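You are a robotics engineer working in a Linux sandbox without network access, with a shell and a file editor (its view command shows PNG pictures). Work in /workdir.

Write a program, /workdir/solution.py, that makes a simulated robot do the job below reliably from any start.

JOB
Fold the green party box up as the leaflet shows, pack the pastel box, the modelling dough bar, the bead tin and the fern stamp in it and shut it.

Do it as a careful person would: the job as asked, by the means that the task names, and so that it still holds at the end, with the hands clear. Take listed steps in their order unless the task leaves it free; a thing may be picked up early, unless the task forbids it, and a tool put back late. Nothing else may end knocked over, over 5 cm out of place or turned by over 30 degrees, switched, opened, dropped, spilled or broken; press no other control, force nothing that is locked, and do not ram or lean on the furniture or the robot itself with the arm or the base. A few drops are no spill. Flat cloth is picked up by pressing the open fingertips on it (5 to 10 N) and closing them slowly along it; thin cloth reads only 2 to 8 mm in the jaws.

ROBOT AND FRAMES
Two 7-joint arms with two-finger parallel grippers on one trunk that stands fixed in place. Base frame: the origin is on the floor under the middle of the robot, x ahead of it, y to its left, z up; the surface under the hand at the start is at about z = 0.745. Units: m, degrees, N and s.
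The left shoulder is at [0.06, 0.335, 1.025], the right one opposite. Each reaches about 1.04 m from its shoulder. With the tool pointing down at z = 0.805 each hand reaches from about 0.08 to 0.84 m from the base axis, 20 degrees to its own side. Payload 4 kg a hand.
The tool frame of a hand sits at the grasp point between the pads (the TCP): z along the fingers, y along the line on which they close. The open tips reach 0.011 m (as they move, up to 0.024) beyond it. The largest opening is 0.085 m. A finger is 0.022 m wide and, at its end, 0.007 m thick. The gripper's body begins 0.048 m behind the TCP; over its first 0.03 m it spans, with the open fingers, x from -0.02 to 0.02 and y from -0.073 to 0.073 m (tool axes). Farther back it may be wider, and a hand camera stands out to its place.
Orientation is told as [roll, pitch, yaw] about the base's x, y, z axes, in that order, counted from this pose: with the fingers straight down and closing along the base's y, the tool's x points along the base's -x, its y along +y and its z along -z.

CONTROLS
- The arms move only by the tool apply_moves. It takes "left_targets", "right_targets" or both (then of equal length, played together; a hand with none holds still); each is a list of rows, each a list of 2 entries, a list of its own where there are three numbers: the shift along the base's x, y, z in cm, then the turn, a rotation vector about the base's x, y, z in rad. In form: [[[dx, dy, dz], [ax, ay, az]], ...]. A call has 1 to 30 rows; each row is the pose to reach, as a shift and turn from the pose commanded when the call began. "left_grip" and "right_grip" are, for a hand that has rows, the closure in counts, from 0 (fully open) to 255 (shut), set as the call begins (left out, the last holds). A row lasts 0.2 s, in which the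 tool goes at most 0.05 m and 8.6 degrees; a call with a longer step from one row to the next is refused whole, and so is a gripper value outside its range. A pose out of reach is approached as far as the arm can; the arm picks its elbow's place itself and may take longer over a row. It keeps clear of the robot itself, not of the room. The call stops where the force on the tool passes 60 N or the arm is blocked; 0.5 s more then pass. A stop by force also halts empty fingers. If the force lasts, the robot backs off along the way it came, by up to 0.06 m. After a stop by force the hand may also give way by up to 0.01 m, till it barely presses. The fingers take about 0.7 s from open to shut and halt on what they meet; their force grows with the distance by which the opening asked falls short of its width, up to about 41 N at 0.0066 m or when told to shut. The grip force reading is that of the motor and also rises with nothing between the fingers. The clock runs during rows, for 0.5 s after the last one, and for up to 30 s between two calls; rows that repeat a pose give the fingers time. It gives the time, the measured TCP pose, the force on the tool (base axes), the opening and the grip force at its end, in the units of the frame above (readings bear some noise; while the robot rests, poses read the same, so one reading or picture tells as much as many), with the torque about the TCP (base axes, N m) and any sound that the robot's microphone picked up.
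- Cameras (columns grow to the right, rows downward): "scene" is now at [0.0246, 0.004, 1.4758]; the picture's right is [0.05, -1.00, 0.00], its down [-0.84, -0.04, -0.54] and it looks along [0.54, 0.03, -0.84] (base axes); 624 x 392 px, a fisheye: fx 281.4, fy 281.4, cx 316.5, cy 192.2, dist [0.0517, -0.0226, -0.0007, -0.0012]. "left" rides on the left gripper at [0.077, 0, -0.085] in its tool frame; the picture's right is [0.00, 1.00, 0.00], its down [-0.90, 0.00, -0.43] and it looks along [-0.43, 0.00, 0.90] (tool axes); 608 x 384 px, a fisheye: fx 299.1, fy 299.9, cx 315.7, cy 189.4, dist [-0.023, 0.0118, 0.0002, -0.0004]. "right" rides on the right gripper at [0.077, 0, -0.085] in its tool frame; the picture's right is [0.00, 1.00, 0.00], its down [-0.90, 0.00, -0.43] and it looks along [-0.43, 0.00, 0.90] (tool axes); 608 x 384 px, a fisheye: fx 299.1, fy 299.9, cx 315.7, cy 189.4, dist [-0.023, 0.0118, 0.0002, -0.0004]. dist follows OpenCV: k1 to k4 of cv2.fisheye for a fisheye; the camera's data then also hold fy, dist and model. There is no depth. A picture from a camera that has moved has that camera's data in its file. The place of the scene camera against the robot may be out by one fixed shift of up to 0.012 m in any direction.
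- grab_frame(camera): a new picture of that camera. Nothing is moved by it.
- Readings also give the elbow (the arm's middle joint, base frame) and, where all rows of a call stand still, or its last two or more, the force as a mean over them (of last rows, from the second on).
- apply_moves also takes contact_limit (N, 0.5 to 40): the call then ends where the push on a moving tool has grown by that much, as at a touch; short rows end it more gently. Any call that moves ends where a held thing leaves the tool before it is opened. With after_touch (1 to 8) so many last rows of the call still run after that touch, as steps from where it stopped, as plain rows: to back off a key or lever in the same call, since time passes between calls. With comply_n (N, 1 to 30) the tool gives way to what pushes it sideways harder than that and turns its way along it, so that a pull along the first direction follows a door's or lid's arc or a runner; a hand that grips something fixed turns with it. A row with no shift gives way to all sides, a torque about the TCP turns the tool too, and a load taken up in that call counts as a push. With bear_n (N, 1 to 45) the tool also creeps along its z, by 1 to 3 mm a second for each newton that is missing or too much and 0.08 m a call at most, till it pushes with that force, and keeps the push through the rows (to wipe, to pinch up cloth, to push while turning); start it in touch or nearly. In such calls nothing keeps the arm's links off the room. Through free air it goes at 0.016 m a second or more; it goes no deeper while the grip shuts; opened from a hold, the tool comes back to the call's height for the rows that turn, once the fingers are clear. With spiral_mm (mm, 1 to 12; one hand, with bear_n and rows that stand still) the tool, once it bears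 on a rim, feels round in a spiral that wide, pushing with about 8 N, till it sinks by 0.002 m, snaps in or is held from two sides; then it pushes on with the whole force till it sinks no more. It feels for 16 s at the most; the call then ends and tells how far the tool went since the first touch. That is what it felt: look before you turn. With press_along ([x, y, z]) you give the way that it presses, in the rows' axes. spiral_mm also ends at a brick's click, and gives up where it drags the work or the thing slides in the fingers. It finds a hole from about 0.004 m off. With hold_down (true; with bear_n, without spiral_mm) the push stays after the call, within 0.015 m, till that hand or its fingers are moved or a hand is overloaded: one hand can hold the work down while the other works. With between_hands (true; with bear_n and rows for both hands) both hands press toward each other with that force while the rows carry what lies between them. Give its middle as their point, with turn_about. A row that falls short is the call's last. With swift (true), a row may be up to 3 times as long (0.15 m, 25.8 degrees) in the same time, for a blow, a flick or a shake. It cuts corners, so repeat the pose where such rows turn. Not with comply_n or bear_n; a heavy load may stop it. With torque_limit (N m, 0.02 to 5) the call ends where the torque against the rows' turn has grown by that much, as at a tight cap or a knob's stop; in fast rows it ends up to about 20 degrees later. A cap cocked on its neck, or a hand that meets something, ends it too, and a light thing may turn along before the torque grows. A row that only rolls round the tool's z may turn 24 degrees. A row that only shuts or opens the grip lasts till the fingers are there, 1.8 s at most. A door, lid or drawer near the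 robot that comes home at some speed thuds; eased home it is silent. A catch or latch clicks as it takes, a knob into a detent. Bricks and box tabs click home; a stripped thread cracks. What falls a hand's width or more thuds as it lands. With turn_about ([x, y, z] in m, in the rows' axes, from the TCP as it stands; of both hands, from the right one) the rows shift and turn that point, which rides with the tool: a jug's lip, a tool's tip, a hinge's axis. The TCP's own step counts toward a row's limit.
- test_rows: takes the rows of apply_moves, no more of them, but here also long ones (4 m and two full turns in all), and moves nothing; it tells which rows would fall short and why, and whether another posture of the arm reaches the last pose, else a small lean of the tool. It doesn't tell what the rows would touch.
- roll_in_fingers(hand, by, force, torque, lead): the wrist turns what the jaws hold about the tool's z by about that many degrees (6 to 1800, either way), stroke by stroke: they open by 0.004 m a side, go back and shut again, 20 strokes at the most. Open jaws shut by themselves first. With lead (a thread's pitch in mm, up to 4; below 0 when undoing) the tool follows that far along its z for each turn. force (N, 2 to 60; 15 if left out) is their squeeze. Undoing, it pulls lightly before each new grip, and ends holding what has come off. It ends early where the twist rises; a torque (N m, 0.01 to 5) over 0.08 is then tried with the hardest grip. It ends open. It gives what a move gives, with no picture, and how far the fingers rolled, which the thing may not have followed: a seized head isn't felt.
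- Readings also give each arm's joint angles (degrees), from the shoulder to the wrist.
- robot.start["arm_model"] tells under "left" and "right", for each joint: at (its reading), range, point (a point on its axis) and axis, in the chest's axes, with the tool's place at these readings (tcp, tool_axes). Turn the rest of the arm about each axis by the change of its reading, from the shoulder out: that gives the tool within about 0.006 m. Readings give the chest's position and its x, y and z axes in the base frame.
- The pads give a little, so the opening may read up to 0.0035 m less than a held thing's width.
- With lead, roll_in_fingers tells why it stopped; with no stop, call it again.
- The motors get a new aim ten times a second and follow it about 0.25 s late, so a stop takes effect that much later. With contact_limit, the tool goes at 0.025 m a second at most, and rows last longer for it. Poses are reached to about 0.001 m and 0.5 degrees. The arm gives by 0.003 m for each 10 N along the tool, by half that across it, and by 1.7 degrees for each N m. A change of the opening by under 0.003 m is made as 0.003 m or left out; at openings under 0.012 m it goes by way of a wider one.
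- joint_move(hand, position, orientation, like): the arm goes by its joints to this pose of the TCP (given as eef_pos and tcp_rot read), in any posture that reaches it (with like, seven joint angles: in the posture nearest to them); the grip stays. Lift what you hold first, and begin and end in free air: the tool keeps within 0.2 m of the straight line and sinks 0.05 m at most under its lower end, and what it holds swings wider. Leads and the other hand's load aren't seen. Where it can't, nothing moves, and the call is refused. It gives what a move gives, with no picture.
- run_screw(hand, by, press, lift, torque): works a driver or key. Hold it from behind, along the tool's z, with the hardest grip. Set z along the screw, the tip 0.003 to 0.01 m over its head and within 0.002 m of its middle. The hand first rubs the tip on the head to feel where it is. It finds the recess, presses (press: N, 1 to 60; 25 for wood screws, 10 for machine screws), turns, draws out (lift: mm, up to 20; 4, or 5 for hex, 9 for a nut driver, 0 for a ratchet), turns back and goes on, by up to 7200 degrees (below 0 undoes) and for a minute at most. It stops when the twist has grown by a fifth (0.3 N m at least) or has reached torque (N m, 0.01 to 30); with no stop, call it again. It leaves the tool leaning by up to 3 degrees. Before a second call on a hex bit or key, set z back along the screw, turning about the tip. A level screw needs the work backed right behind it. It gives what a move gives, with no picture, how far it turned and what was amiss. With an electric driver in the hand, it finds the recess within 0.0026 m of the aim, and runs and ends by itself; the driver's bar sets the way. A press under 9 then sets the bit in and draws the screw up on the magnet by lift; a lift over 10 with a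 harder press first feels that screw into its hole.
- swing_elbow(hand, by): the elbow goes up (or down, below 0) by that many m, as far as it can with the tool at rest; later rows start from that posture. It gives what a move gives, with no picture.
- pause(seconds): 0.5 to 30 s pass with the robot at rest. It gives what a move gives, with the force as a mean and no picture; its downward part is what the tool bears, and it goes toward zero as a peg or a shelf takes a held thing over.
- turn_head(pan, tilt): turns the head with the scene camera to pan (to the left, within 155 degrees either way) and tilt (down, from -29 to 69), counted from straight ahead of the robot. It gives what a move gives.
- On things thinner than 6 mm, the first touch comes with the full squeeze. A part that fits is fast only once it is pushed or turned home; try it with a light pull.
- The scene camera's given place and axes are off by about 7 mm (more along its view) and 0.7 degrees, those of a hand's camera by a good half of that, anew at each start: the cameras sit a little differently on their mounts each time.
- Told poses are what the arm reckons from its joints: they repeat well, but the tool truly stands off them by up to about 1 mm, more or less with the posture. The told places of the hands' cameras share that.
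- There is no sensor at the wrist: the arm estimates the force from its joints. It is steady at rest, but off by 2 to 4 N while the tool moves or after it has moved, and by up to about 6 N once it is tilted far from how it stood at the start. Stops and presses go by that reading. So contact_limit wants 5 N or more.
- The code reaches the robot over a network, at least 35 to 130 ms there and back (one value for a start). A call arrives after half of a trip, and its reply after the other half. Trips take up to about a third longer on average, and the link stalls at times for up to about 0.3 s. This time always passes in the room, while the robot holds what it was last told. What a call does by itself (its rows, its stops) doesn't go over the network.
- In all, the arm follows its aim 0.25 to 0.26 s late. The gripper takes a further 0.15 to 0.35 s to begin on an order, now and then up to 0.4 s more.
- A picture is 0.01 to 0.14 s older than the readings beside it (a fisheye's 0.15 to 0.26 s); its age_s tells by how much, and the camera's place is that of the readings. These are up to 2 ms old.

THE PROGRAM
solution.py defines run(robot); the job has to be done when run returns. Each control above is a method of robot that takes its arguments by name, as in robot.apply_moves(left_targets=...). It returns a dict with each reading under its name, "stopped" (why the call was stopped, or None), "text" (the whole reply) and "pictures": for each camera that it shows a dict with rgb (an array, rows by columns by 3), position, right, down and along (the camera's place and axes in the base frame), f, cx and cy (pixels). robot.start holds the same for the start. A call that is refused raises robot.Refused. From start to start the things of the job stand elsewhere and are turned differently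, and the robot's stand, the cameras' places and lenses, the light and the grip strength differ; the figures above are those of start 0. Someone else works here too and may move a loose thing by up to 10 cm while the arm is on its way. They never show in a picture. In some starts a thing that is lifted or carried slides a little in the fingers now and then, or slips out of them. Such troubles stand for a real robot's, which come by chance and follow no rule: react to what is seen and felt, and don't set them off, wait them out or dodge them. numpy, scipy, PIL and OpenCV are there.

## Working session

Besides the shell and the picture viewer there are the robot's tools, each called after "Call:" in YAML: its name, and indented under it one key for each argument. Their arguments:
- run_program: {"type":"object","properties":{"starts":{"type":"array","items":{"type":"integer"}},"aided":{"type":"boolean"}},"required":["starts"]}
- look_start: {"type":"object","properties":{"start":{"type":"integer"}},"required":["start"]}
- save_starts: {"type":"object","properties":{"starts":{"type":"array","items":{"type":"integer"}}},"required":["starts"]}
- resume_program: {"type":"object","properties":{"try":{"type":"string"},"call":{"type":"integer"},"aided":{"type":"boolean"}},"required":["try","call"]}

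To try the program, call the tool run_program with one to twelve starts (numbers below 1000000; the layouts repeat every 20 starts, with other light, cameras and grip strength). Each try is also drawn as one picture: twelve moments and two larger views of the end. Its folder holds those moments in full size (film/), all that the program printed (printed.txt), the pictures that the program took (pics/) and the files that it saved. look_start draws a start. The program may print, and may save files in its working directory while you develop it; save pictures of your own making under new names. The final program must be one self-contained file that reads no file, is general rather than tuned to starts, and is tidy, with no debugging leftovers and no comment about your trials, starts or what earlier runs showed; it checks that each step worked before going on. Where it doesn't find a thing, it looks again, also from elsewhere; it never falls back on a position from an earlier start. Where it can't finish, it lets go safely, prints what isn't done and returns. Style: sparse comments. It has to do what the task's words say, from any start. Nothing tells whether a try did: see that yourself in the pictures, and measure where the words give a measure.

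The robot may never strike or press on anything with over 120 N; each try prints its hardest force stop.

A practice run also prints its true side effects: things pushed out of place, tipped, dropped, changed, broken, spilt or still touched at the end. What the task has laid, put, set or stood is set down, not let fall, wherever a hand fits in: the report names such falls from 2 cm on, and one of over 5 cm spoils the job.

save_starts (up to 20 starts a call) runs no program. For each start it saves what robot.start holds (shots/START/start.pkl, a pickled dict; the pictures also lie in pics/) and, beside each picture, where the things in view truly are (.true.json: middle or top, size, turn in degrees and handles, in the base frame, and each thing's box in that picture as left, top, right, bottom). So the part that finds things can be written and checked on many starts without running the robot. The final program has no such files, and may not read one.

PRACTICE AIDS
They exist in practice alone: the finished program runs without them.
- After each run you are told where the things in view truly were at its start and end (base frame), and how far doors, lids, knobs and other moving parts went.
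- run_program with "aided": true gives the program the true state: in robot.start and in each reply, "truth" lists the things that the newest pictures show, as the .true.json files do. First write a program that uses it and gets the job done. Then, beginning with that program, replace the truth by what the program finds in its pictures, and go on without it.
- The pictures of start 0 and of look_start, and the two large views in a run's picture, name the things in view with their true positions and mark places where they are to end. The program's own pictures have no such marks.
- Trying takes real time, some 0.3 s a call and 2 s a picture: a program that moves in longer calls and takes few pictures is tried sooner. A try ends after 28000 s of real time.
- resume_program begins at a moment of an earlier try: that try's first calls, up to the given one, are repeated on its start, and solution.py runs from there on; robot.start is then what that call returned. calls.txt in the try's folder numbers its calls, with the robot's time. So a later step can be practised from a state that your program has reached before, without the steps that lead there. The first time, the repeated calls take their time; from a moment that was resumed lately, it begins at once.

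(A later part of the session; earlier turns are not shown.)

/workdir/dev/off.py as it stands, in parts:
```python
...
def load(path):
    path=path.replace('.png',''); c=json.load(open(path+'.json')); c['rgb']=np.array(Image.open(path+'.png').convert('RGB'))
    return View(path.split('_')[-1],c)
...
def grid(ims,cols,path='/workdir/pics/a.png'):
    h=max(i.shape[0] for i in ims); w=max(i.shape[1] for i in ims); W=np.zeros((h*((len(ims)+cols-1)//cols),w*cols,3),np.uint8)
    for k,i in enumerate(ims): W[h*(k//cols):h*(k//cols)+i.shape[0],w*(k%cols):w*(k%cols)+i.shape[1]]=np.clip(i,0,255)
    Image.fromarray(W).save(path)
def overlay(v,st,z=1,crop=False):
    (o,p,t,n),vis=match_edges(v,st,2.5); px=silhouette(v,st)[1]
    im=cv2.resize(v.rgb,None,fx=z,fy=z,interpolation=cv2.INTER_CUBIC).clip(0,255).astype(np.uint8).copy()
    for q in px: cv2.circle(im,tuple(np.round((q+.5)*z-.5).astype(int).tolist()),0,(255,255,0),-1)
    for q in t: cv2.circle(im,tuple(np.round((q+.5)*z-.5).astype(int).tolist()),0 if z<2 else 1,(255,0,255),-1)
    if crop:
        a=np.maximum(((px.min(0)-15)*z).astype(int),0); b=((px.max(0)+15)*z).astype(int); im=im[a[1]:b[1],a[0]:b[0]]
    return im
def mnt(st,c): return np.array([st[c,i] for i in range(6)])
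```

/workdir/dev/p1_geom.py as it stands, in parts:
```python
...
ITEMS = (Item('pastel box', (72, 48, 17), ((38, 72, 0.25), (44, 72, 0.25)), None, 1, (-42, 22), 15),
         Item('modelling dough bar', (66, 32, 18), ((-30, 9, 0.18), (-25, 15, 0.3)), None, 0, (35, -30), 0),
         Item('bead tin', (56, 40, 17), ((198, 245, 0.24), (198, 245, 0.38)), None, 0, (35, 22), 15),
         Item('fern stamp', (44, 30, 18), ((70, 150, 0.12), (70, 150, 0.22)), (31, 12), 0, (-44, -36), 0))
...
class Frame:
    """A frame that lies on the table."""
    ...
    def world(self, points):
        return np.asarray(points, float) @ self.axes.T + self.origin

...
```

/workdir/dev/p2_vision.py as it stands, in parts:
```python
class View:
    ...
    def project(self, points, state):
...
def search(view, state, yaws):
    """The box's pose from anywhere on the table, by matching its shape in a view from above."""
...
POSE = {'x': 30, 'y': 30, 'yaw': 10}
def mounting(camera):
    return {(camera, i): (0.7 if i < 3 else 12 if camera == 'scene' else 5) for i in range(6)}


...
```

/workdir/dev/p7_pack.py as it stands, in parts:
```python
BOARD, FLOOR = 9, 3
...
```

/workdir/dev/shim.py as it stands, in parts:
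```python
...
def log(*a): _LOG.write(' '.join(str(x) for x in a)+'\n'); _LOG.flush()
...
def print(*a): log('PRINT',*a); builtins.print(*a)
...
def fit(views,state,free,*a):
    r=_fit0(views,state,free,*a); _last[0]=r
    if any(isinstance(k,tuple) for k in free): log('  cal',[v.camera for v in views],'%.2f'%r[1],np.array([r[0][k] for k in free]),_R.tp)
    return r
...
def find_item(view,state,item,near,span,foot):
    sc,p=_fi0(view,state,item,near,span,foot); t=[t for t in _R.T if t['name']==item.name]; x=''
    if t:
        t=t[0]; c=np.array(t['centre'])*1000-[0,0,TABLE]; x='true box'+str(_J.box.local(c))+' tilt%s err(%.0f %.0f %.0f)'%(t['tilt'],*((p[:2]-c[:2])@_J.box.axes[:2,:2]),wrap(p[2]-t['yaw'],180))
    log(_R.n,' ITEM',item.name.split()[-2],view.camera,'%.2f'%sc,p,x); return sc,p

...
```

```bash
cd /workdir && cat dev/off.py && ls runs/068_start25/pics | tr '\n' ' ' | cut -c1-1500; cat dev/t_items.py | head -40
```

```text
import glob,json,pickle,time,sys
from PIL import Image
exec(''.join(open(f).read() for f in sorted(glob.glob('/workdir/dev/p[0-8]_*.py'))))
np.set_printoptions(precision=1, suppress=True, linewidth=220)
def load(path):
    path=path.replace('.png',''); c=json.load(open(path+'.json')); c['rgb']=np.array(Image.open(path+'.png').convert('RGB'))
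    return View(path.split('_')[-1],c)
def views(run): return [load(f) for f in sorted(glob.glob(f'/workdir/runs/{run}/pics/*.png'))]
def grid(ims,cols,path='/workdir/pics/a.png'):
    h=max(i.shape[0] for i in ims); w=max(i.shape[1] for i in ims); W=np.zeros((h*((len(ims)+cols-1)//cols),w*cols,3),np.uint8)
    for k,i in enumerate(ims): W[h*(k//cols):h*(k//cols)+i.shape[0],w*(k%cols):w*(k%cols)+i.shape[1]]=np.clip(i,0,255)
    Image.fromarray(W).save(path)
def overlay(v,st,z=1,crop=False):
    (o,p,t,n),vis=match_edges(v,st,2.5); px=silhouette(v,st)[1]
    im=cv2.resize(v.rgb,None,fx=z,fy=z,interpolation=cv2.INTER_CUBIC).clip(0,255).astype(np.uint8).copy()
    for q in px: cv2.circle(im,tuple(np.round((q+.5)*z-.5).astype(int).tolist()),0,(255,255,0),-1)
    for q in t: cv2.circle(im,tuple(np.round((q+.5)*z-.5).astype(int).tolist()),0 if z<2 else 1,(255,0,255),-1)
    if crop:
        a=np.maximum(((px.min(0)-15)*z).astype(int),0); b=((px.max(0)+15)*z).astype(int); im=im[a[1]:b[1],a[0]:b[0]]
    return im
def mnt(st,c): return np.array([st[c,i] for i in range(6)])
000_left.json 000_left.png 000_right.json 000_right.png 000_scene.json 000_scene.png 011_scene.json 011_scene.png 013_scene.json 013_scene.png 018_left.json 018_left.png 023_left.json 023_left.png 028_left.json 028_left.png 034_scene.json 034_scene.png 039_scene.json 039_scene.png 040_left.json 040_left.png 050_scene.json 050_scene.png 053_scene.json 053_scene.png 056_scene.json 056_scene.png 059_scene.json 059_scene.png 062_scene.json 062_scene.png 070_scene.json 070_scene.png 072_scene.json 072_scene.png 077_right.json 077_right.png 082_right.json 082_right.png 087_right.json 087_right.png 105_scene.json 105_scene.png 106_right.json 106_right.png 128_scene.json 128_scene.png 129_left.json 129_left.png 131_scene.json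 131_scene.png 132_right.json 132_right.png 143_scene.json 143_scene.png 144_right.json 144_right.png 146_scene.json 146_scene.png 147_right.json 147_right.png 159_scene.json 159_scene.png 160_right.json 160_right.png 175_scene.json 175_scene.png 176_right.json 176_right.png 189_scene.json 189_scene.png 190_left.json 190_left.png 192_scene.json 192_scene.png 197_scene.json 197_scene.png 198_left.json 198_left.png 206_scene.json 206_scene.png 207_left.json 207_left.png 213_scene.json 213_scene.png 214_left.json 214_left.png 232_scene.json 232_scene.png 233_right.json 233_right.png 240_scene.json 240_scene.png 241_right.json 241_right.png 247_scene.json 247_scene.png 248_right.json 248_right.png 270_scene.json 270_scene.png 271_left.json 271_left.png 283_scene.json
exec(open('/workdir/dev/off.py').read())
def truth(path):
    T=json.load(open(path)); T=T if isinstance(T,list) else T.get('things',T); return {t['name']:t for t in T}
def patch(v,st,c,z,half=50,cell=0.5):
    g=np.arange(-half,half,cell); X,Y=np.meshgrid(g,g,indexing='ij')
    return v.sample(v.rgb,v.project(np.stack([X+c[0],Y+c[1],0*X+z],-1),st))
```

View /workdir/runs/068_start25/film.png

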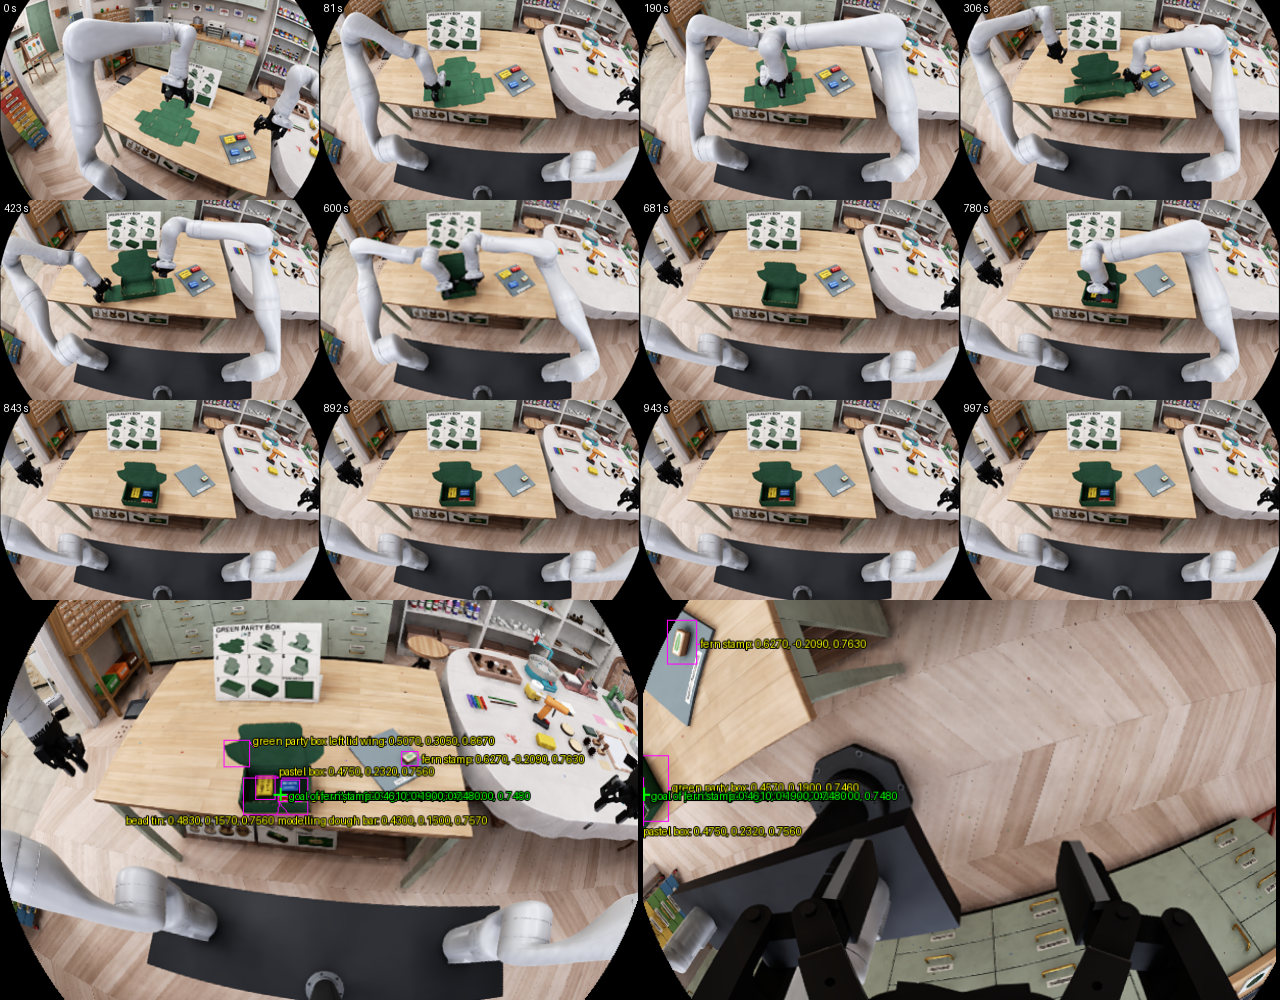

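```bash
cd /workdir && sed -n 1,14p runs/068_start21/calls.txt | cut -c1-160; ls runs/068_start21/pics | grep png | head -30 | tr '\n' ' '; grep -h "cal \['right'" runs/06[2-8]*/log.txt | sed 's/np.float64//g' | cut -c1-140 | head -50
```

```text
1 1.0 s apply_moves
2 8.8 s joint_move
3 9.6 s apply_moves
4 10.3 s apply_moves
5 18.2 s joint_move
6 19.0 s apply_moves
7 20.3 s turn_head
8 21.4 s pause
9 21.4 s grab_frame
10 23.1 s pause
11 23.1 s grab_frame
12 30.3 s joint_move
13 31.0 s apply_moves
14 32.1 s pause
000_left.png 000_right.png 000_scene.png 011_scene.png 013_scene.png 018_left.png 023_left.png 028_left.png 034_scene.png 039_scene.png 040_left.png 049_scene.png 052_scene.png 055_scene.png 058_scene.png 069_scene.png 072_scene.png 081_scene.png 083_scene.png 088_right.png 093_right.png 098_right.png 116_scene.png 117_right.png 136_scene.png 137_left.png 139_scene.png 140_right.png 151_scene.png 152_right.png   cal ['right', 'right', 'right'] 0.98 [464.8 196.4 -89.9   0.3  -0.2   0.3  -5.4   2.4   9.4] (464.0, 196.0, (-90.0), 0)
  cal ['right', 'right', 'right'] 0.97 [441.5 214.1 -98.7   0.3  -0.1   0.5  -3.7   1.2  -4.2] (442.0, 214.0, (-99.1354064682196), 0)
  cal ['right', 'right', 'right'] 0.97 [481.1 196.8 -90.7   0.2  -0.3   0.6   2.    0.3   3.3] (482.0, 197.0, (-91.10932212863132), 0)
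  cal ['right', 'right', 'right'] 0.98 [429.4 295.6 -96.5   0.3  -0.3   0.4   2.5   0.5  -0.2] (428.0, 296.0, (-96.93342033926851), 0)
  cal ['right', 'right', 'right'] 0.98 [516.8 221.1 -68.3   0.3   0.    0.9  -3.4  -0.8   3.2] (517.0, 224.0, (-68.8790551373788), 0)
  cal ['right', 'right', 'right'] 0.97 [480.5 198.3 -91.9   0.2  -0.4   0.8   1.6  -0.    3.2] (481.0, 199.0, (-92.46795753197888), 0)
  cal ['right', 'right', 'right'] 0.96 [396.7 294.1 -99.6  -0.2  -0.4   0.4  -2.1   3.6   4.4] (397.0, 294.0, (-100.30578348436754), 0)
  cal ['right', 'right', 'right'] 0.97 [411.2 195.2 -97.2   0.4  -0.4   1.2  -1.3   0.8  -0.7] (413.0, 196.0, (-98.03679627625588), 0)
  cal ['right', 'right', 'right'] 0.97 [505.2 212.5 -72.5   0.3   0.    1.   -3.1  -0.6   3.3] (505.0, 215.0, (-73.1530466990345), 0)
  cal ['right', 'right', 'right'] 0.98 [474.  196.1 -79.7   0.1  -0.    0.1  -1.4   2.2   8.3] (474.0, 197.0, (-79.69421651563246), 0)
  cal ['right', 'right', 'right'] 0.98 [413.6 220.3 -96.9   0.1  -0.    0.    5.   -2.1  -2.3] (414.0, 220.0, (-97.36066463464276), 0)
  cal ['right', 'right', 'right'] 0.96 [448.7 198.8 -79.5  -0.    0.3   0.1   0.5   0.8   4.1] (448.0, 200.0, (-79.67383095000795), 0)
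  cal ['right', 'right', 'right'] 0.98 [478.9 199.7 -81.1   0.2  -0.    0.2   2.2   1.5  -0.4] (478.0, 199.0, (-81.28826386187691), 0)
  cal ['right', 'right', 'right'] 0.97 [509.2 233.6 -90.6  -0.2  -0.1   0.5   0.4   2.1  -7.5] (508.0, 236.0, (-90.6797040232626), 0)
  cal ['right', 'right', 'right'] 0.97 [414.9 232.8 -94.3  -0.2  -0.4   1.1   1.9   1.4  -4.2] (414.0, 234.0, (-94.68044094492565), 0)
  cal ['right', 'right', 'right'] 0.97 [411.4 258.6 -98.9  -0.4  -0.3   0.7  -2.6  -1.5   0.4] (412.0, 259.0, (-99.1354064682196), 0)
  cal ['right', 'right', 'right'] 0.97 [437.2 228.8 -90.1  -0.4  -0.1   0.1   1.8  -1.9  -3. ] (437.0, 230.0, (-90.6797040232626), 0)
  cal ['right', 'right', 'right'] 0.96 [ 408.6  195.7 -101.1   -0.1   -0.2    0.    -2.3   -5.2    0.4] (409.0, 197.0, (-101.40096549023353)
  cal ['right', 'right', 'right'] 0.97 [508.4 199.6 -76.    0.2  -0.7   0.3  -0.3   1.5  -8.8] (508.0, 200.0, (-76.49556332247745), 0)
  cal ['right', 'right', 'right'] 0.97 [414.7 193.1 -99.4   0.2  -0.1   0.2   3.2   2.4  -4.9] (414.0, 195.0, (-99.80773096527787), 0)
  cal ['right', 'right', 'right'] 0.97 [473.3 194.  -84.8   0.1  -0.1   0.2  -5.7   6.6  -1. ] (473.0, 195.0, (-85.31955905507436), 0)
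  cal ['right', 'right', 'right'] 0.97 [439.4 196.2 -88.2   0.5  -0.3   0.8  -0.6   2.7   0.5] (440.0, 196.0, (-88.89067787136867), 0)
  cal ['right', 'right', 'right'] 0.97 [514.2 236.4 -89.2  -0.2  -0.    0.6   0.5   2.   -7.3] (513.0, 238.0, (-89.3202959767374), 0)
  cal ['right', 'right', 'right'] 0.97 [396.7 294.1 -99.6  -0.2  -0.4   0.3  -2.    3.6   4.4] (397.0, 294.0, (-100.30578348436754), 0)
  cal ['right', 'right', 'right'] 0.98 [410.4 258.8 -99.   -0.4  -0.3   0.5  -2.6  -1.8   0.6] (411.0, 259.0, (-99.1354064682196), 0)
  cal ['right', 'right', 'right'] 0.96 [ 412.1  194.3 -102.7   -0.1   -0.2    0.1   -2.3   -5.     0.5] (412.0, 196.0, (-102.73941737541848)
  cal ['right', 'right', 'right'] 0.97 [510.1 200.9 -74.8   0.2  -0.7   0.3  -0.3   1.   -8.5] (510.0, 201.0, (-75.41067881168027), 0)
  cal ['right', 'right', 'right'] 0.97 [453.  210.2 -90.    0.3  -0.1   0.6  -3.7   0.8  -4.2] (454.0, 210.0, (-90.4297040232626), 0)
  cal ['right', 'right', 'right'] 0.97 [ 431.1  289.8 -104.2    0.3   -0.3    0.5    2.2    0.5   -0.2] (430.0, 290.0, (-104.58932118831973)
  cal ['right', 'right', 'right'] 0.98 [514.6 237.5 -89.2  -0.2  -0.1   0.7   0.1   2.1  -7.4] (514.0, 239.0, (-89.5702959767374), 0)
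  cal ['right', 'right', 'right'] 0.97 [485.8 200.2 -81.9  -0.2  -0.1  -0.    4.4   4.7   7.3] (486.0, 197.0, (-81.96320372374413), 0)
  cal ['right', 'right', 'right'] 0.97 [448.8 198.2 -88.2   0.1  -0.4  -0.    1.3   2.3  13.1] (449.0, 199.0, (-88.89067787136867), 0)
  cal ['right', 'right', 'right'] 0.98 [512.1 201.3 -75.2   0.2  -0.2   0.4   1.7   2.   -0.4] (511.0, 202.0, (-75.41067881168027), 0)
  cal ['right', 'right', 'right'] 0.96 [473.7 193.  -85.3  -0.2  -0.1   0.5   1.   -2.2   5.3] (473.0, 194.0, (-85.56955905507436), 0)
  cal ['right', 'right', 'right'] 0.97 [414.3 228.7 -99.7   0.1   0.2   0.6  -2.   -3.7   5.1] (414.0, 230.0, (-100.30578348436754), 0)
  cal ['right', 'right', 'right'] 0.97 [414.9 196.7 -96.    0.1  -0.5   0.7   0.5   0.8  -0.1] (415.0, 198.0, (-96.93342033926851), 0)
  cal ['right', 'right', 'right'] 0.96 [ 418.7  196.9 -100.2    0.    -0.     0.6    0.1   -2.8    2.2] (419.0, 196.0, (-100.55578348436754)
  cal ['right', 'right', 'right'] 0.98 [ 431.2  292.6 -104.     0.3   -0.3    0.3    2.6    0.2   -0. ] (430.0, 293.0, (-104.33932118831973)
```

```bash
cd /workdir && cat > dev/t_cal2.py <<'E'
exec(open('/workdir/dev/off.py').read())
d='/workdir/runs/068_start21/'
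S=pickle.load(open(d+'states.pkl','rb')); print(sorted(S)[:14])
st=S[101]; print(st['x'],st['y'],st['yaw'],mnt(st,'right'))
V=[load(d+'pics/%03d_right.png'%n) for n in (88,93,98)]
st={**st,'x':485.8,'y':200.2,'yaw':-81.9}
grid([overlay(v,st,1.5) for v in V]+[overlay(load(d+'pics/117_right.png'),S[101],1.5)],2)
s2,sh,sd=fit(V,st,{**POSE,**mounting('right')}); print(sh,{k:round(float(v),2) for k,v in sd.items()})
for v in V:
    s3,sh,sd=fit([v],s2,POSE); print(sh,s3['x'],s3['y'],s3['yaw'])
E
python3 dev/t_cal2.py
```

```text
[28, 33, 41, 44, 47, 50, 60, 63, 71, 101, 122, 136, 161, 181]
484.2458821087201 200.44753535289726 -82.15037184641479 [-0.2 -0.1 -0.   4.4  4.7  7.3]
0.9692691029900332 {'x': 0.1, 'y': 0.2, 'yaw': 0.19, ('right', 0): 0.06, ('right', 1): 0.09, ('right', 2): 0.18, ('right', 3): 0.56, ('right', 4): 0.39, ('right', 5): 0.15}
0.9644670050761421 485.81030037822677 200.0833808311791 -81.92433495388369
0.958904109589041 485.7298675120796 200.4161596289174 -81.92505884553006
0.9867021276595744 485.71223893066497 200.1619677451606 -81.9454548032158
```

View /workdir/pics/a.png

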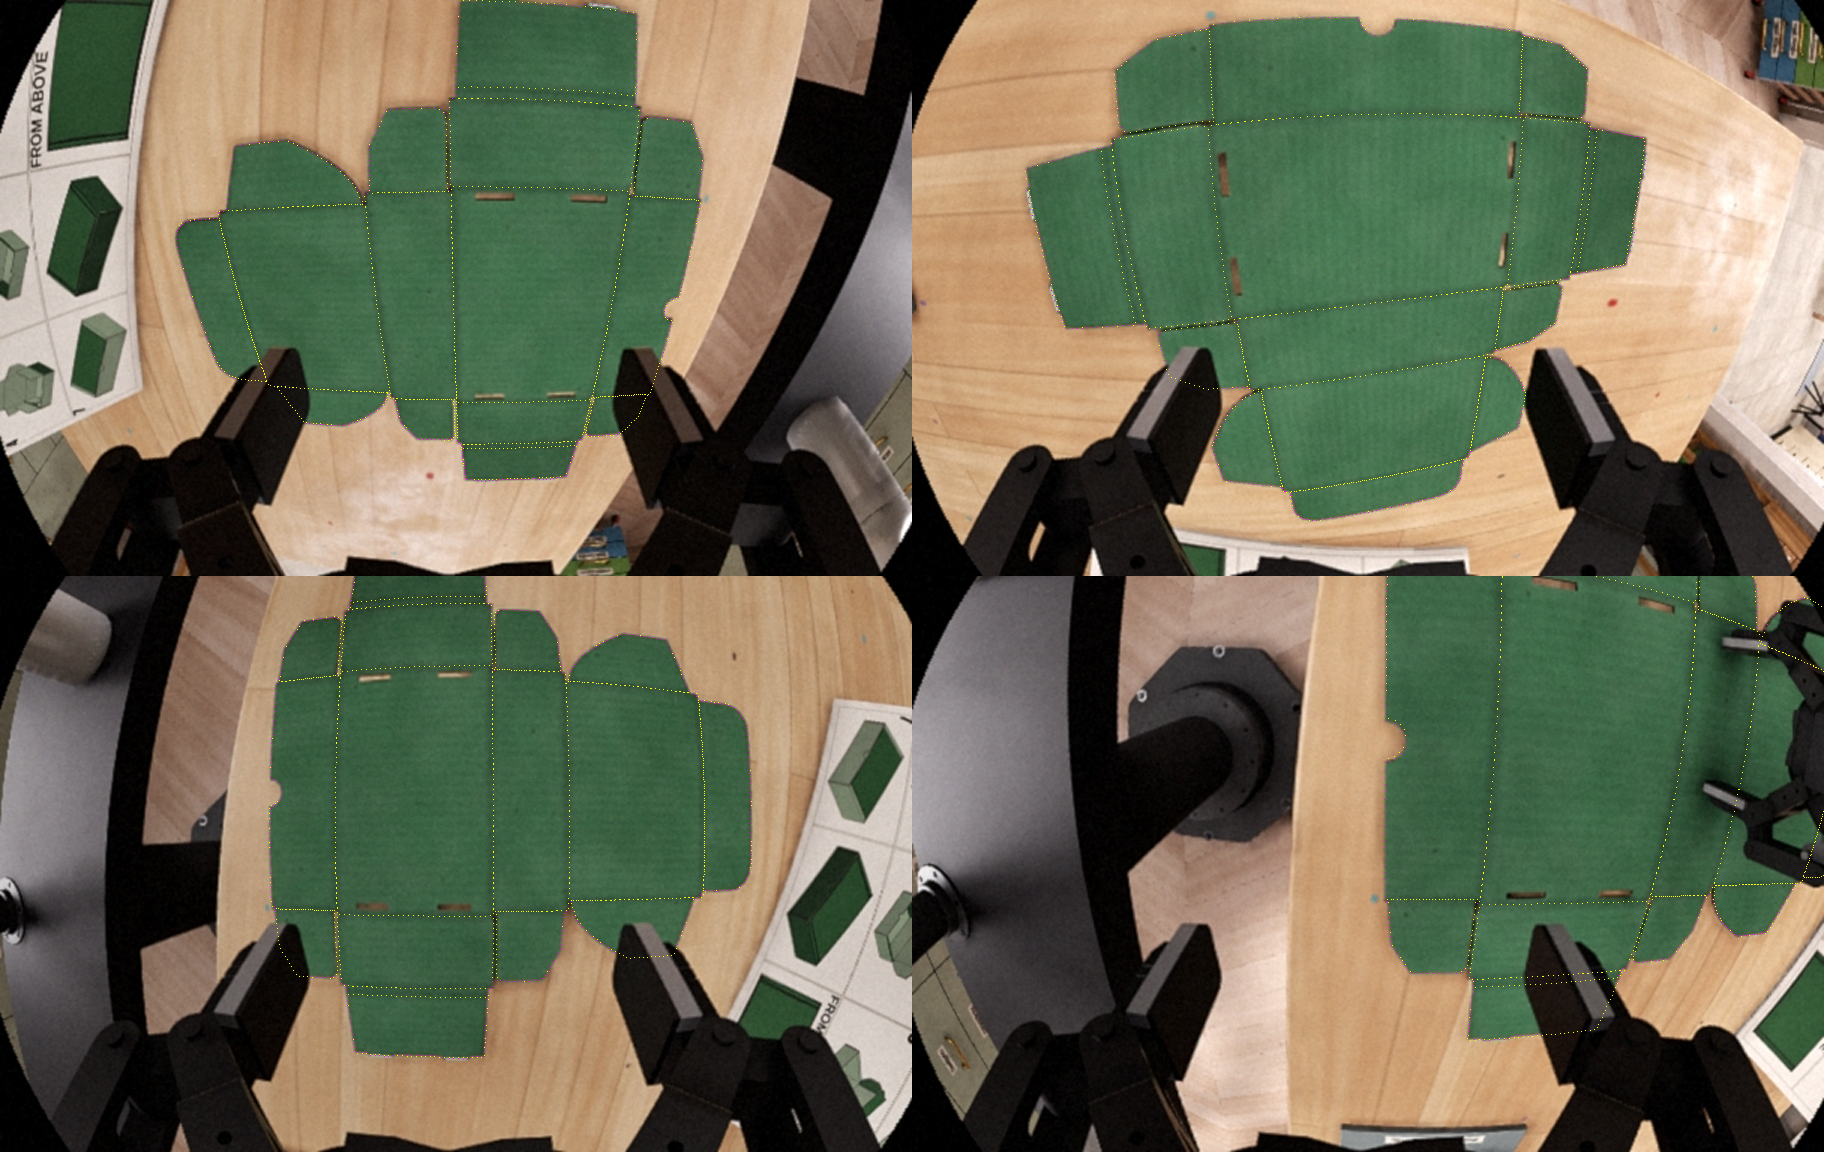

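```bash
cd /workdir && ./V 068_start21 248 330 | cut -c1-150; echo; ./V 068_start29 | grep -A12 -m1 "lift_side" | cut -c1-150
```

```text
250 LOCATE left 0.83 [485.6 199.8 -80.6] d(3,-1,-0.3) sd [0.2 0.3 0.1] lid=4 lbe=82 lfe=85 rbe=84 rfe=85 |
255 lift_side>bite L (-197 0 3) F(-9 1 1) w43 d(3,-1,-0.3)
256 lift_side L (-176 0 47) F(-8 -2 5) w44 li=37 lt=13
257 . L (-208 -1 8) F(1 -1 1) w42 li=14 lt=1
259 . L (-93 0 114) F(-0 2 -0) w42 F=89
260 . L (-162 -0 77) F(2 0 -1) w42 lo=6
261 . L (-169 -1 128) F(-1 -0 -1) w42 
264 scan left wall (0.0, 20.0) ['scene', 'left']
267 LOCATE left 0.70 [485.5 200.5 -80.5] d(3,-1,-0.4) sd [0.3 0.3 0.1] lid=3 lbe=82 lfe=85 rbe=84 rfe=85 |
268 lift_side>bite L (-208 -0 12) F(-0 -0 2) w42 lo=4
269 . L (-208 0 3) F(-1 -0 3) w42 li=8 lo=0 lt=-3
272 . L (-195 -0 2) F(-11 -0 2) w44 li=10
273 . L (-194 -0 2) F(-12 -1 3) w44 
274 lift_side L (-171 -0 42) F(-3 1 0) w42 li=39 lo=6 lt=11
275 . L (-208 -0 8) F(0 1 -0) w42 li=14 lo=1 lt=-1
277 . L (-93 -0 113) F(1 1 -1) w42 d(3,-1,-0.4)
278 . L (-162 0 77) F(1 0 -1) w42 d(3,-1,-0.3) lo=12
279 . L (-170 0 128) F(0 1 -1) w42 d(3,-1,-0.4)
282 scan left wall (4.0, 28.0) ['scene', 'left']
283 roll_side L (-228 -0 119) F(-0 0 0) w42 
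284 . L (-234 -0 55) F(1 -1 -0) w25 
285 . L (-112 -0 75) F(-0 1 -1) w25 
286 . L (-103 -0 72) F(0 -0 -1) w25 d(2,-1,-0.3)
287 . L (-95 -1 66) F(0 -0 -2) w25 
288 . L (-90 0 58) F(0 0 0) w25 
289 . L (-90 -0 51) F(0 0 -0) w25 
290 . L (-90 0 47) F(0 -0 -2) w25 
291 . L (-86 0 41) F(-1 0 -1) w30 B=86
292 . L (-84 -0 30) F(-0 1 -0) w34 
293 . L (-82 0 22) F(1 2 -1) w38 
294 . L (-81 -0 12) F(-0 1 -1) w41 
295 . L (-85 -1 12) F(2 1 -1) w30 
296 . L (-89 -0 12) F(1 1 -2) w24 
297 . L (-92 -0 11) F(1 0 -2) w18 
298 . L (-94 -0 12) F(1 0 -2) w13 
299 lock_side>squeeze_side>grip L (-94 -0 12) F(3 1 0) w3 h26 o12.3 t-0.7 i15.3 foot(216.1 42.4)
300 lock_side>squeeze_side L (-94 -0 7) F(1 -2 14) w3 h26 o12.3 t-0.7 i15.3 foot(216.1 42.4)
301 . L (-94 -0 7) F(4 1 1) w3 h26 o12.3 t-0.7 i15.2 foot(216.1 42.3)
302 lock_side>squeeze_side>grip L (-94 0 6) F(1 1 -0) w10 h26 o12.3 t-0.7 i15.2 foot(216.1 42.3)
303 lock_side>squeeze_side L (-94 0 11) F(1 1 -1) w10 h26 o12.3 t-0.7 i15.2 foot(216.1 42.3)
304 lock_side>squeeze_side>grip L (-94 -0 11) F(2 1 -0) w3 h26 o12.3 t-0.7 i15.2 foot(216.1 42.3)
305 lock_side>squeeze_side L (-94 -0 11) F(1 -3 22) w3 h26 o12.3 t-0.7 i15.2 foot(216.1 42.3)
306 . L (-94 -0 11) F(4 1 0) w3 h26 o12.3 t-0.7 i15.2 foot(216.1 42.3)
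307 lock_side>squeeze_side>grip L (-95 -1 10) F(1 0 -1) w10 h26 o12.3 t-0.7 i15.2 foot(216.1 42.3)
308 . L (-95 0 12) F(1 0 -1) w30 h26 o12.3 t-0.7 i15.2 foot(216.1 42.3)
309 lock_side L (-94 0 86) F(-0 1 -2) w30 h26 o12.3 t-0.7 i15.2 foot(216.1 42.3)
310 . L (-94 -0 85) F(-0 1 -2) w0 h26 o12.3 t-0.7 i15.2 foot(216.1 42.3)
311 . L (-94 -0 67) F(-0 0 0) w0 h26 o12.3 t-0.7 i15.2 foot(216.1 42.3)
312 . L (-94 -1 56) F(1 1 -1) w0 h26 o12.3 t-0.7 i15.2 foot(216.1 42.3)
313 . L (-94 0 54) F(1 1 -0) w0 h26 o12.3 t-0.7 i15.2 foot(216.1 42.3)
314 . L (-95 -0 52) F(1 1 -0) w0 h26 o12.3 t-0.7 i15.2 foot(216.1 42.3)
315 . L (-95 -0 50) F(-0 1 -1) w0 h26 o12.3 t-0.7 i15.2 foot(216.1 42.3)
316 . L (-94 -0 48) F(0 0 -1) w0 h26 o12.3 t-0.7 i15.2 foot(216.1 42.3)
317 . L (-94 -0 62) F(1 1 -1) w0 h26 o12.3 t-0.7 i15.2 foot(216.1 42.3)
318 . L (-94 -1 82) F(-1 1 -1) w0 h26 o12.3 t-0.7 i15.2 foot(216.1 42.3)
319 . L (-94 -0 87) F(0 1 -1) w40 h26 o12.3 t-0.7 i15.2 foot(216.1 42.3)
320 . L (-94 -0 13) F(0 0 -1) w40 h26 o12.3 t-0.7 i15.2 foot(216.1 42.3)
321 lock_side>squeeze_side>grip L (-93 -0 11) F(1 0 -1) w3 h26 o12.3 t-0.7 i15.2 foot(216.1 42.3)
322 lock_side>squeeze_side L (-93 -0 11) F(-0 -4 23) w3 h26 o12.3 t-0.7 i15.2 foot(216.1 42.3)
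323 . L (-93 -0 11) F(3 1 1) w3 h26 o12.3 t-0.7 i15.2 foot(216.1 42.3)
324 lock_side>squeeze_side>grip L (-94 -0 10) F(0 1 -0) w10 h26 o12.3 t-0.7 i15.2 foot(216.1 42.3)
325 lock_side>squeeze_side L (-94 -0 10) F(0 1 -0) w10 h26 o12.3 t-0.7 i15.2 foot(216.1 42.3)
326 lock_side>squeeze_side>grip L (-94 0 11) F(1 -0 -0) w3 h26 o12.3 t-0.7 i15.2 foot(216.1 42.3)
327 lock_side>squeeze_side L (-94 0 10) F(-1 -4 24) w3 h26 o12.3 t-0.7 i15.2 foot(216.1 42.3)
328 . L (-94 0 10) F(2 1 2) w3 h26 o12.3 t-0.7 i15.2 foot(216.1 42.3)
329 lock_side>squeeze_side>grip L (-95 -0 10) F(0 -0 -0) w10 h26 o12.3 t-0.7 i15.2 foot(216.1 42.3)
330 . L (-95 -0 10) F(0 -0 -0) w30 h26 o12.3 t-0.7 i15.2 foot(216.1 42.3)

238 SETTLE ['lift_side'] L tip u -218..-204 v -40..-26 z 136..142 dq [ -1 22 -28 2 25 21 212]
239 lift_side L (-201 1 122) F(-1 0 -0) w42 
242 LOCATE left 0.89 [414.9 229.7 -99.5] d(-0,-1,-0.3) sd [0.2 0.2 0.1] lid=2 lbe=82 lfe=85 rbe=84 rfe=85 |
246 lift_side>bite L (-199 0 3) F(-10 -1 1) w44 d(-0,-1,-0.3)
247 lift_side L (-177 0 49) F(-5 1 5) w44 li=36 lt=15
248 . L (-208 0 8) F(1 0 -0) w42 li=14 lt=2
250 . L (-94 0 114) F(-2 1 -0) w42 B=87 F=86 lbe=86 li=28 lo=64 lt=11
251 . L (-163 0 77) F(-1 0 -1) w42 li=17 lo=35 lt=4
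252 . L (-170 1 129) F(1 1 -1) w42 li=15
255 scan left wall (32.0, 36.0) ['scene', 'left']
256 roll_side L (-228 1 119) F(0 -1 -1) w42 
257 . L (-234 1 55) F(-1 -1 0) w26 lo=28 sw85 n500 q[-70, 81, -90, 93, 57, 84, 168]
258 . L (-113 1 76) F(0 -1 2) w26 lbe=89 lfe=89 li=22 lo=84 lt=7Traceback (most recent call last):
  File "<stdin>", line 16, in <module>
BrokenPipeError: [Errno 32] Broken pipe
```

```bash
cd /workdir && python3 - <<'P'
import glob,re,numpy as np
rows=[]
for d in sorted(glob.glob('runs/06[2-8]_*')):
    L=open(d+'/log.txt').read().split('\n'); out=[]; seen=set()
    for i,l in enumerate(L):
        m=re.match(r'\d+ (\w+)>bite (\w) \((\S+) (\S+) (\S+)\) F\((\S+) (\S+) (\S+)\) w(\d+) d\((\S+),(\S+),(\S+)\)',l)
        if m and 'bite' not in L[i+1] and (m[1],m[2]) not in seen:
            seen.add((m[1],m[2]))
            if m[1]=='lift_side':
                k=-1 if m[2]=='L' else 1; out.append('%s %d F%d w%s err%+d'%(m[2],k*int(m[3]),k*int(m[6]),m[9],k*int(m[10]))); rows.append((k,k*int(m[3]),k*int(m[6]),k*int(m[10])))
    print(d[5:],out)
R=np.array(rows,float)
for k in(-1,1):
    r=R[R[:,0]==k]; print(k,(r[:,1]-r[:,3]).mean(),(r[:,1]-r[:,3]).std(),r[:,1].std(),r[:,3].mean(),r[:,3].std(),np.corrcoef(r[:,1],r[:,3])[0,1])
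P
```

```text
062_start0 ['L 198 F8 w44 err+0', 'R 198 F10 w43 err-1']
062_start3 ['L 198 F10 w44 err+0', 'R 197 F8 w44 err-1']
062_start7 ['L 196 F10 w44 err-2', 'R 200 F10 w44 err+1']
063_start4 ['L 198 F10 w45 err-1', 'R 198 F8 w44 err+0']
063_start5 []
063_start7 ['L 196 F10 w44 err-2', 'R 200 F8 w44 err+1']
064_start11 ['L 197 F7 w44 err-2', 'R 198 F13 w43 err-1']
064_start13 ['L 199 F8 w43 err+0', 'R 197 F9 w43 err+0']
064_start5 ['L 200 F12 w44 err+1', 'R 197 F10 w44 err-3']
065_start1 ['L 200 F9 w44 err+1', 'R 198 F10 w44 err-1']
065_start10 ['L 198 F11 w44 err+0', 'R 198 F12 w44 err-1']
065_start2 ['L 198 F12 w44 err+0', 'R 197 F9 w44 err-2']
065_start6 ['L 199 F10 w44 err+0', 'R 198 F5 w44 err-1']
065_start8 []
065_start9 ['L 199 F12 w44 err+0', 'R 197 F11 w44 err-2']
066_start12 ['L 199 F10 w44 err+0']
066_start14 ['L 199 F7 w44 err+0', 'R 198 F10 w43 err-1']
066_start15 ['L 200 F10 w44 err+1']
066_start16 ['L 199 F9 w44 err+1']
066_start17 ['L 200 F7 w45 err+2', 'R 196 F11 w45 err-2']
066_start18 ['L 198 F9 w44 err+0', 'R 198 F10 w44 err-1']
066_start19 ['L 199 F11 w43 err-1', 'R 199 F9 w43 err-1']
066_start8 ['L 200 F9 w44 err+1']
067_start11 ['L 197 F8 w43 err-2', 'R 198 F13 w44 err+0']
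067_start12 ['L 199 F11 w44 err+0', 'R 198 F10 w43 err-1']
067_start15 ['L 200 F11 w44 err+1', 'R 197 F12 w44 err-2']
067_start16 ['L 198 F10 w44 err+0', 'R 198 F8 w44 err-1']
067_start3 ['L 198 F8 w44 err+0', 'R 198 F8 w43 err-2']
067_start4 ['L 198 F9 w44 err-1', 'R 197 F10 w45 err-1']
067_start8 ['L 199 F9 w44 err+1', 'R 197 F8 w44 err-3']
068_start21 ['L 197 F9 w43 err-3']
068_start22 ['L 198 F10 w44 err+0', 'R 197 F8 w43 err-2']
068_start25 ['L 201 F13 w44 err+2', 'R 198 F9 w43 err-2']
068_start27 ['L 199 F8 w44 err+0', 'R 198 F9 w44 err-2']
068_start29 ['L 199 F10 w44 err+0', 'R 198 F12 w43 err-1']
068_start33 ['L 198 F9 w44 err+0', 'R 198 F9 w44 err-2']
068_start37 ['L 198 F9 w44 err+0', 'R 198 F9 w44 err-1']
068_start4 ['L 198 F8 w44 err-1', 'R 198 F7 w44 err-1']
-1 198.63888888888889 0.5846545883291442 1.1176888632628172 -0.1111111111111111 1.0999438818457405 0.8611080670566803
1 199.0 0.7184212081070996 0.8198880662670215 -1.1935483870967742 0.9304648452810296 0.6697358858707311
```

```bash
cd /workdir && python3 - <<'P'
import glob,re,collections
C=collections.defaultdict(list)
for d in sorted(glob.glob('runs/06[5-8]_*')):
    for l in open(d+'/log.txt'):
        m=re.match(r'\d+ (\S*) (\w) \((\S+ \S+ \S+)\).* sw(\S+) n(\d+) q\[(.*)\](.*)',l)
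        if m:
            q=[int(x) for x in m[6].split(',')]; n=int(m[5]); why=[]
            if q[3]>140: why.append('q4')
            if n>722: why.append('far')
            if abs(q[5])>110: why.append('q6big')
            if abs(q[5])<15: why.append('q6small')
            if 'FAIL' in m[7]: why.append('FAIL')
            if why: C[(m[1],m[2],*why)].append(d[5:8]+'/'+d[14:]+':%d'%n)
for k,v in sorted(C.items()): print(k,len(v),' '.join(sorted(set(v))[:6]))
P
```

```text
('', 'L', 'FAIL') 3 065/1:351 066/17:327 068/33:322
('', 'R', 'FAIL') 5 065/1:561 065/6:569 066/17:533 067/11:609 068/33:533
('aside>settle>_jump>jump', 'R', 'q4') 3 067/15:259 067/4:244 068/4:248
('crease_back', 'R', 'far') 4 066/8:724 067/4:724 067/8:727 068/4:727
('fold_ears>fold_ear', 'L', 'q4') 2 065/10:256 065/9:253
('lay_blank_ready>carry_along', 'L', 'FAIL') 1 066/12:398
('lay_blank_ready>drag_blank>carry_along', 'L', 'FAIL') 1 068/33:291
('let_go', 'L', 'FAIL') 2 065/8:511 068/4:433
('let_go', 'R', 'FAIL') 3 066/12:582 066/15:529 068/21:578
('let_go', 'R', 'far') 1 068/25:730
('let_go', 'R', 'q4') 3 067/15:249 067/4:239 068/4:255
('let_go>grip', 'R', 'q4') 2 067/4:252 068/4:236
('let_go>park', 'R', 'q6small') 3 067/15:281 067/4:272 068/37:304
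('raise_back', 'L', 'far') 2 065/6:723 066/16:723
('square_walls', 'R', 'far') 1 068/25:724
('tuck_lid', 'R', 'q4') 1 067/4:251
('tuck_lid', 'R', 'q4', 'FAIL') 1 068/4:236
```

```bash
cd /workdir && grep -h -B3 -A2 "STOP stopped.*right hand" runs/068_start{22,27,33}/log.txt | grep -v "lock_side" | sed 's/stopped in row//; s/the held thing left the tool; the commanded pose is now the measured one//; s/stops so far.*//' | cut -c1-150
```

```text
397 pack_item>pick R (481 -0 12) F(-3 -1 1) w68 d(-1,-0,-0.3)    touch
398 pack_item>pick R (481 -0 19) F(-1 -1 -2) w68 d(-1,-0,-0.3)   
399 pack_item>pick>take>grip R (480 0 15) F(-1 -1 -2) w48 d(-1,-0,-0.3)   
400   STOP  3 (right hand):  w 0.0 0.0392 [0.4646, -0.284, 0.8355]
401 pack_item>pick R (480 1 69) F(-3 0 -0) w39 d(-1,-0,-0.3)  sw64 n374 q[-50, 61, -82, 119, 71, 56, 167] 
402 pack_item>spot_items>park R (480 0 259) F(-1 -0 0) w39 d(-1,-0,-0.1)  sw83 n464 q[-51, 58, -113, 102, 56, 88, 172] 
--
416  ITEM dough right 0.95 [ 559.5 -296.    86. ] true box[466.1 126.6  18. ] tilt0 err(1 1 -1)
417 pack_item>pick R (467 127 43) F(1 1 2) w85 d(-0,-2,-0.0)   
418 pack_item>pick R (466 128 9) F(3 -1 8) w77 d(-0,-2,-0.0)    touch
419   STOP  2 (right hand):  w 0.0239 0.0839 [0.5588, -0.2968, 0.7669]
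420 pack_item>pick R (467 128 18) F(1 1 -1) w84 d(-0,-2,-0.0)   
421 pack_item>pick>take>grip R (467 128 12) F(1 0 -1) w66 d(-0,-2,-0.0)   
--
466 pack_item>pick R (468 31 16) F(1 2 1) w64 d(0,-2,0.0)   
467 pack_item>pick>take>grip R (469 31 12) F(1 1 4) w44 d(0,-2,0.0)   
468 pack_item>pick R (469 31 67) F(0 1 -0) w44 d(0,-2,0.0)   
469   STOP  5 (right hand):  w 0.0239 0.0363 [0.4278, -0.1504, 0.8465]
470 pack_item>pick>to_gate R (251 -20 85) F(2 2 1) w36 d(0,-2,0.0)   
471 pack_item>spot_items>park R (250 -20 257) F(2 1 0) w36 d(0,-2,0.0)   
--
345 roll_side R (80 -0 13) F(1 -0 3) w41 d(-2,1,-0.5) ri=49   
346 roll_side R (84 -0 12) F(-3 -1 1) w30 d(-2,1,-0.5) ri=58   
347 roll_side R (85 0 12) F(-6 -1 1) w26 d(-2,1,-0.5) ri=64   
348   STOP  1 (right hand):  w 0.0 0.018 [0.4061, 0.1064, 0.78]
349   STOP  1 (right hand):  w 0.0 0.018 [0.4058, 0.1054, 0.7797]
350 roll_side R (92 -1 11) F(-0 -1 0) w18 d(-2,1,-0.9) ri=105 rt=70   
351 roll_side R (93 -1 11) F(-4 -1 1) w14 d(-0,1,-0.9)    
--
402  ITEM pastel right 0.95 [ 336.  -248.5  100. ] true box[452.4 -38.5  17. ] tilt0 err(-0 -0 0)
403 pack_item>pick R (451 -38 45) F(0 -1 1) w68 d(0,-1,-0.6)    
404 pack_item>pick R (451 -39 12) F(0 -2 9) w59 d(0,-1,-0.6)    
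405   STOP  2 (right hand):  w 0.0 0.0685 [0.3356, -0.2432, 0.7745]
406 pack_item>pick R (450 -39 19) F(1 -1 1) w68 d(0,-1,-0.6)    
407 pack_item>pick>take>grip R (452 -39 15) F(0 -1 1) w48 d(0,-1,-0.6)    
```

```bash
cd /workdir && cat >> dev/off.py <<'E'
def shots(d):
    calls=[int(l.split()[0]) for l in open(d+'/calls.txt') if 'grab_frame' in l]
    files=[f for f in sorted(glob.glob(d+'/pics/*.png')) if '/000_' not in f]
    return dict(zip(calls,files))
def state_at(d,n):
    S=pickle.load(open(d+'/states.pkl','rb')); return S[max(c for c in S if c<=n)]
def item_cases(pattern,camera=None):
    import re
    for d in sorted(glob.glob('/workdir/runs/'+pattern)):
        try: F=shots(d); L=open(d+'/log.txt').read().split('\n')
        except Exception: continue
        edge=None
        for l in L:
            m=re.search(r'edge (\d+)',l)
            if m: edge=float(m[1])
            m=re.match(r'(\d+)\s+ITEM (\w+) (\w+) (\S+) .*true box\[(.*)\] tilt',l)
            if m and int(m[1]) in F and camera in(None,m[3]):
                st=state_at(d,int(m[1])); c=Frame(st['x'],st['y'],st['yaw']).world([float(x) for x in m[5].split()])
                yield d,int(m[1]),[i for i in ITEMS if m[2] in i.name][0],F[int(m[1])],st,edge,c,float(m[4])
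E
cat > dev/t_stamp.py <<'E'
exec(open('/workdir/dev/off.py').read())
ims=[]; seen=set()
for d,n,item,f,st,edge,c,sc in item_cases('06[2-8]_*','scene'):
    if item.label and d not in seen:
        seen.add(d); v=load(f); assert v.camera=='scene'
        a,p=find_item(v,st,item,c[:2],(10,10),BOARD)
        print(d[14:],n,sc,'at truth %.2f'%a,c)
        q=v.project(c,st).astype(int); ims.append(cv2.resize(v.rgb[q[1]-16:q[1]+16,q[0]-16:q[0]+16],None,fx=5,fy=5,interpolation=cv2.INTER_CUBIC))
grid(ims,8)
E
python3 dev/t_stamp.py
```

```text
062_start0 353 0.82 at truth 0.82 [ 529. -149.   18.]
062_start3 412 0.75 at truth 0.75 [547. -67.  18.]
062_start7 371 0.94 at truth 0.94 [ 462. -296.   18.]
063_start4 348 0.9 at truth 0.90 [474.   7.  18.]
063_start7 348 0.86 at truth 0.86 [ 462. -296.   18.]
064_start11 361 0.86 at truth 0.86 [ 478. -226.   18.]
064_start13 412 0.8 at truth 0.80 [ 417. -147.   18.]
064_start5 421 0.74 at truth 0.74 [ 627. -209.   18.]
065_start1 391 0.87 at truth 0.87 [ 424. -240.   18.]
065_start10 401 0.92 at truth 0.92 [ 458. -174.   18.]
065_start2 403 0.79 at truth 0.79 [ 598. -273.   18.]
065_start6 370 0.85 at truth 0.85 [ 527. -141.   18.]
065_start9 364 0.94 at truth 0.94 [ 359. -153.   18.]
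066_start14 379 0.75 at truth 0.75 [ 475. -167.   18.]
066_start17 371 0.89 at truth 0.89 [ 392. -269.   18.]
066_start18 377 0.79 at truth 0.79 [ 492. -236.   18.]
066_start19 393 0.73 at truth 0.73 [ 572. -252.   18.]
067_start11 365 0.85 at truth 0.85 [ 478. -226.   18.]
067_start12 410 0.87 at truth 0.86 [428. -58.  18.]
067_start15 391 0.89 at truth 0.89 [ 422. -282.   18.]
067_start16 400 0.94 at truth 0.94 [ 444. -144.   18.]
067_start3 409 0.83 at truth 0.83 [547. -67.  18.]
067_start4 392 0.89 at truth 0.90 [480.  18.  18.]
067_start8 394 0.76 at truth 0.76 [663. -71.  18.]
068_start22 389 0.74 at truth 0.74 [ 598. -273.   18.]
068_start25 395 0.58 at truth 0.33 [ 627. -209.   18.]
068_start27 387 0.82 at truth 0.82 [ 462. -296.   18.]
068_start29 393 0.9 at truth 0.89 [ 359. -153.   18.]
068_start33 396 0.83 at truth 0.83 [ 417. -147.   18.]
068_start37 371 0.87 at truth 0.88 [ 392. -269.   18.]
068_start4 392 0.85 at truth 0.86 [452. -15.  18.]
```

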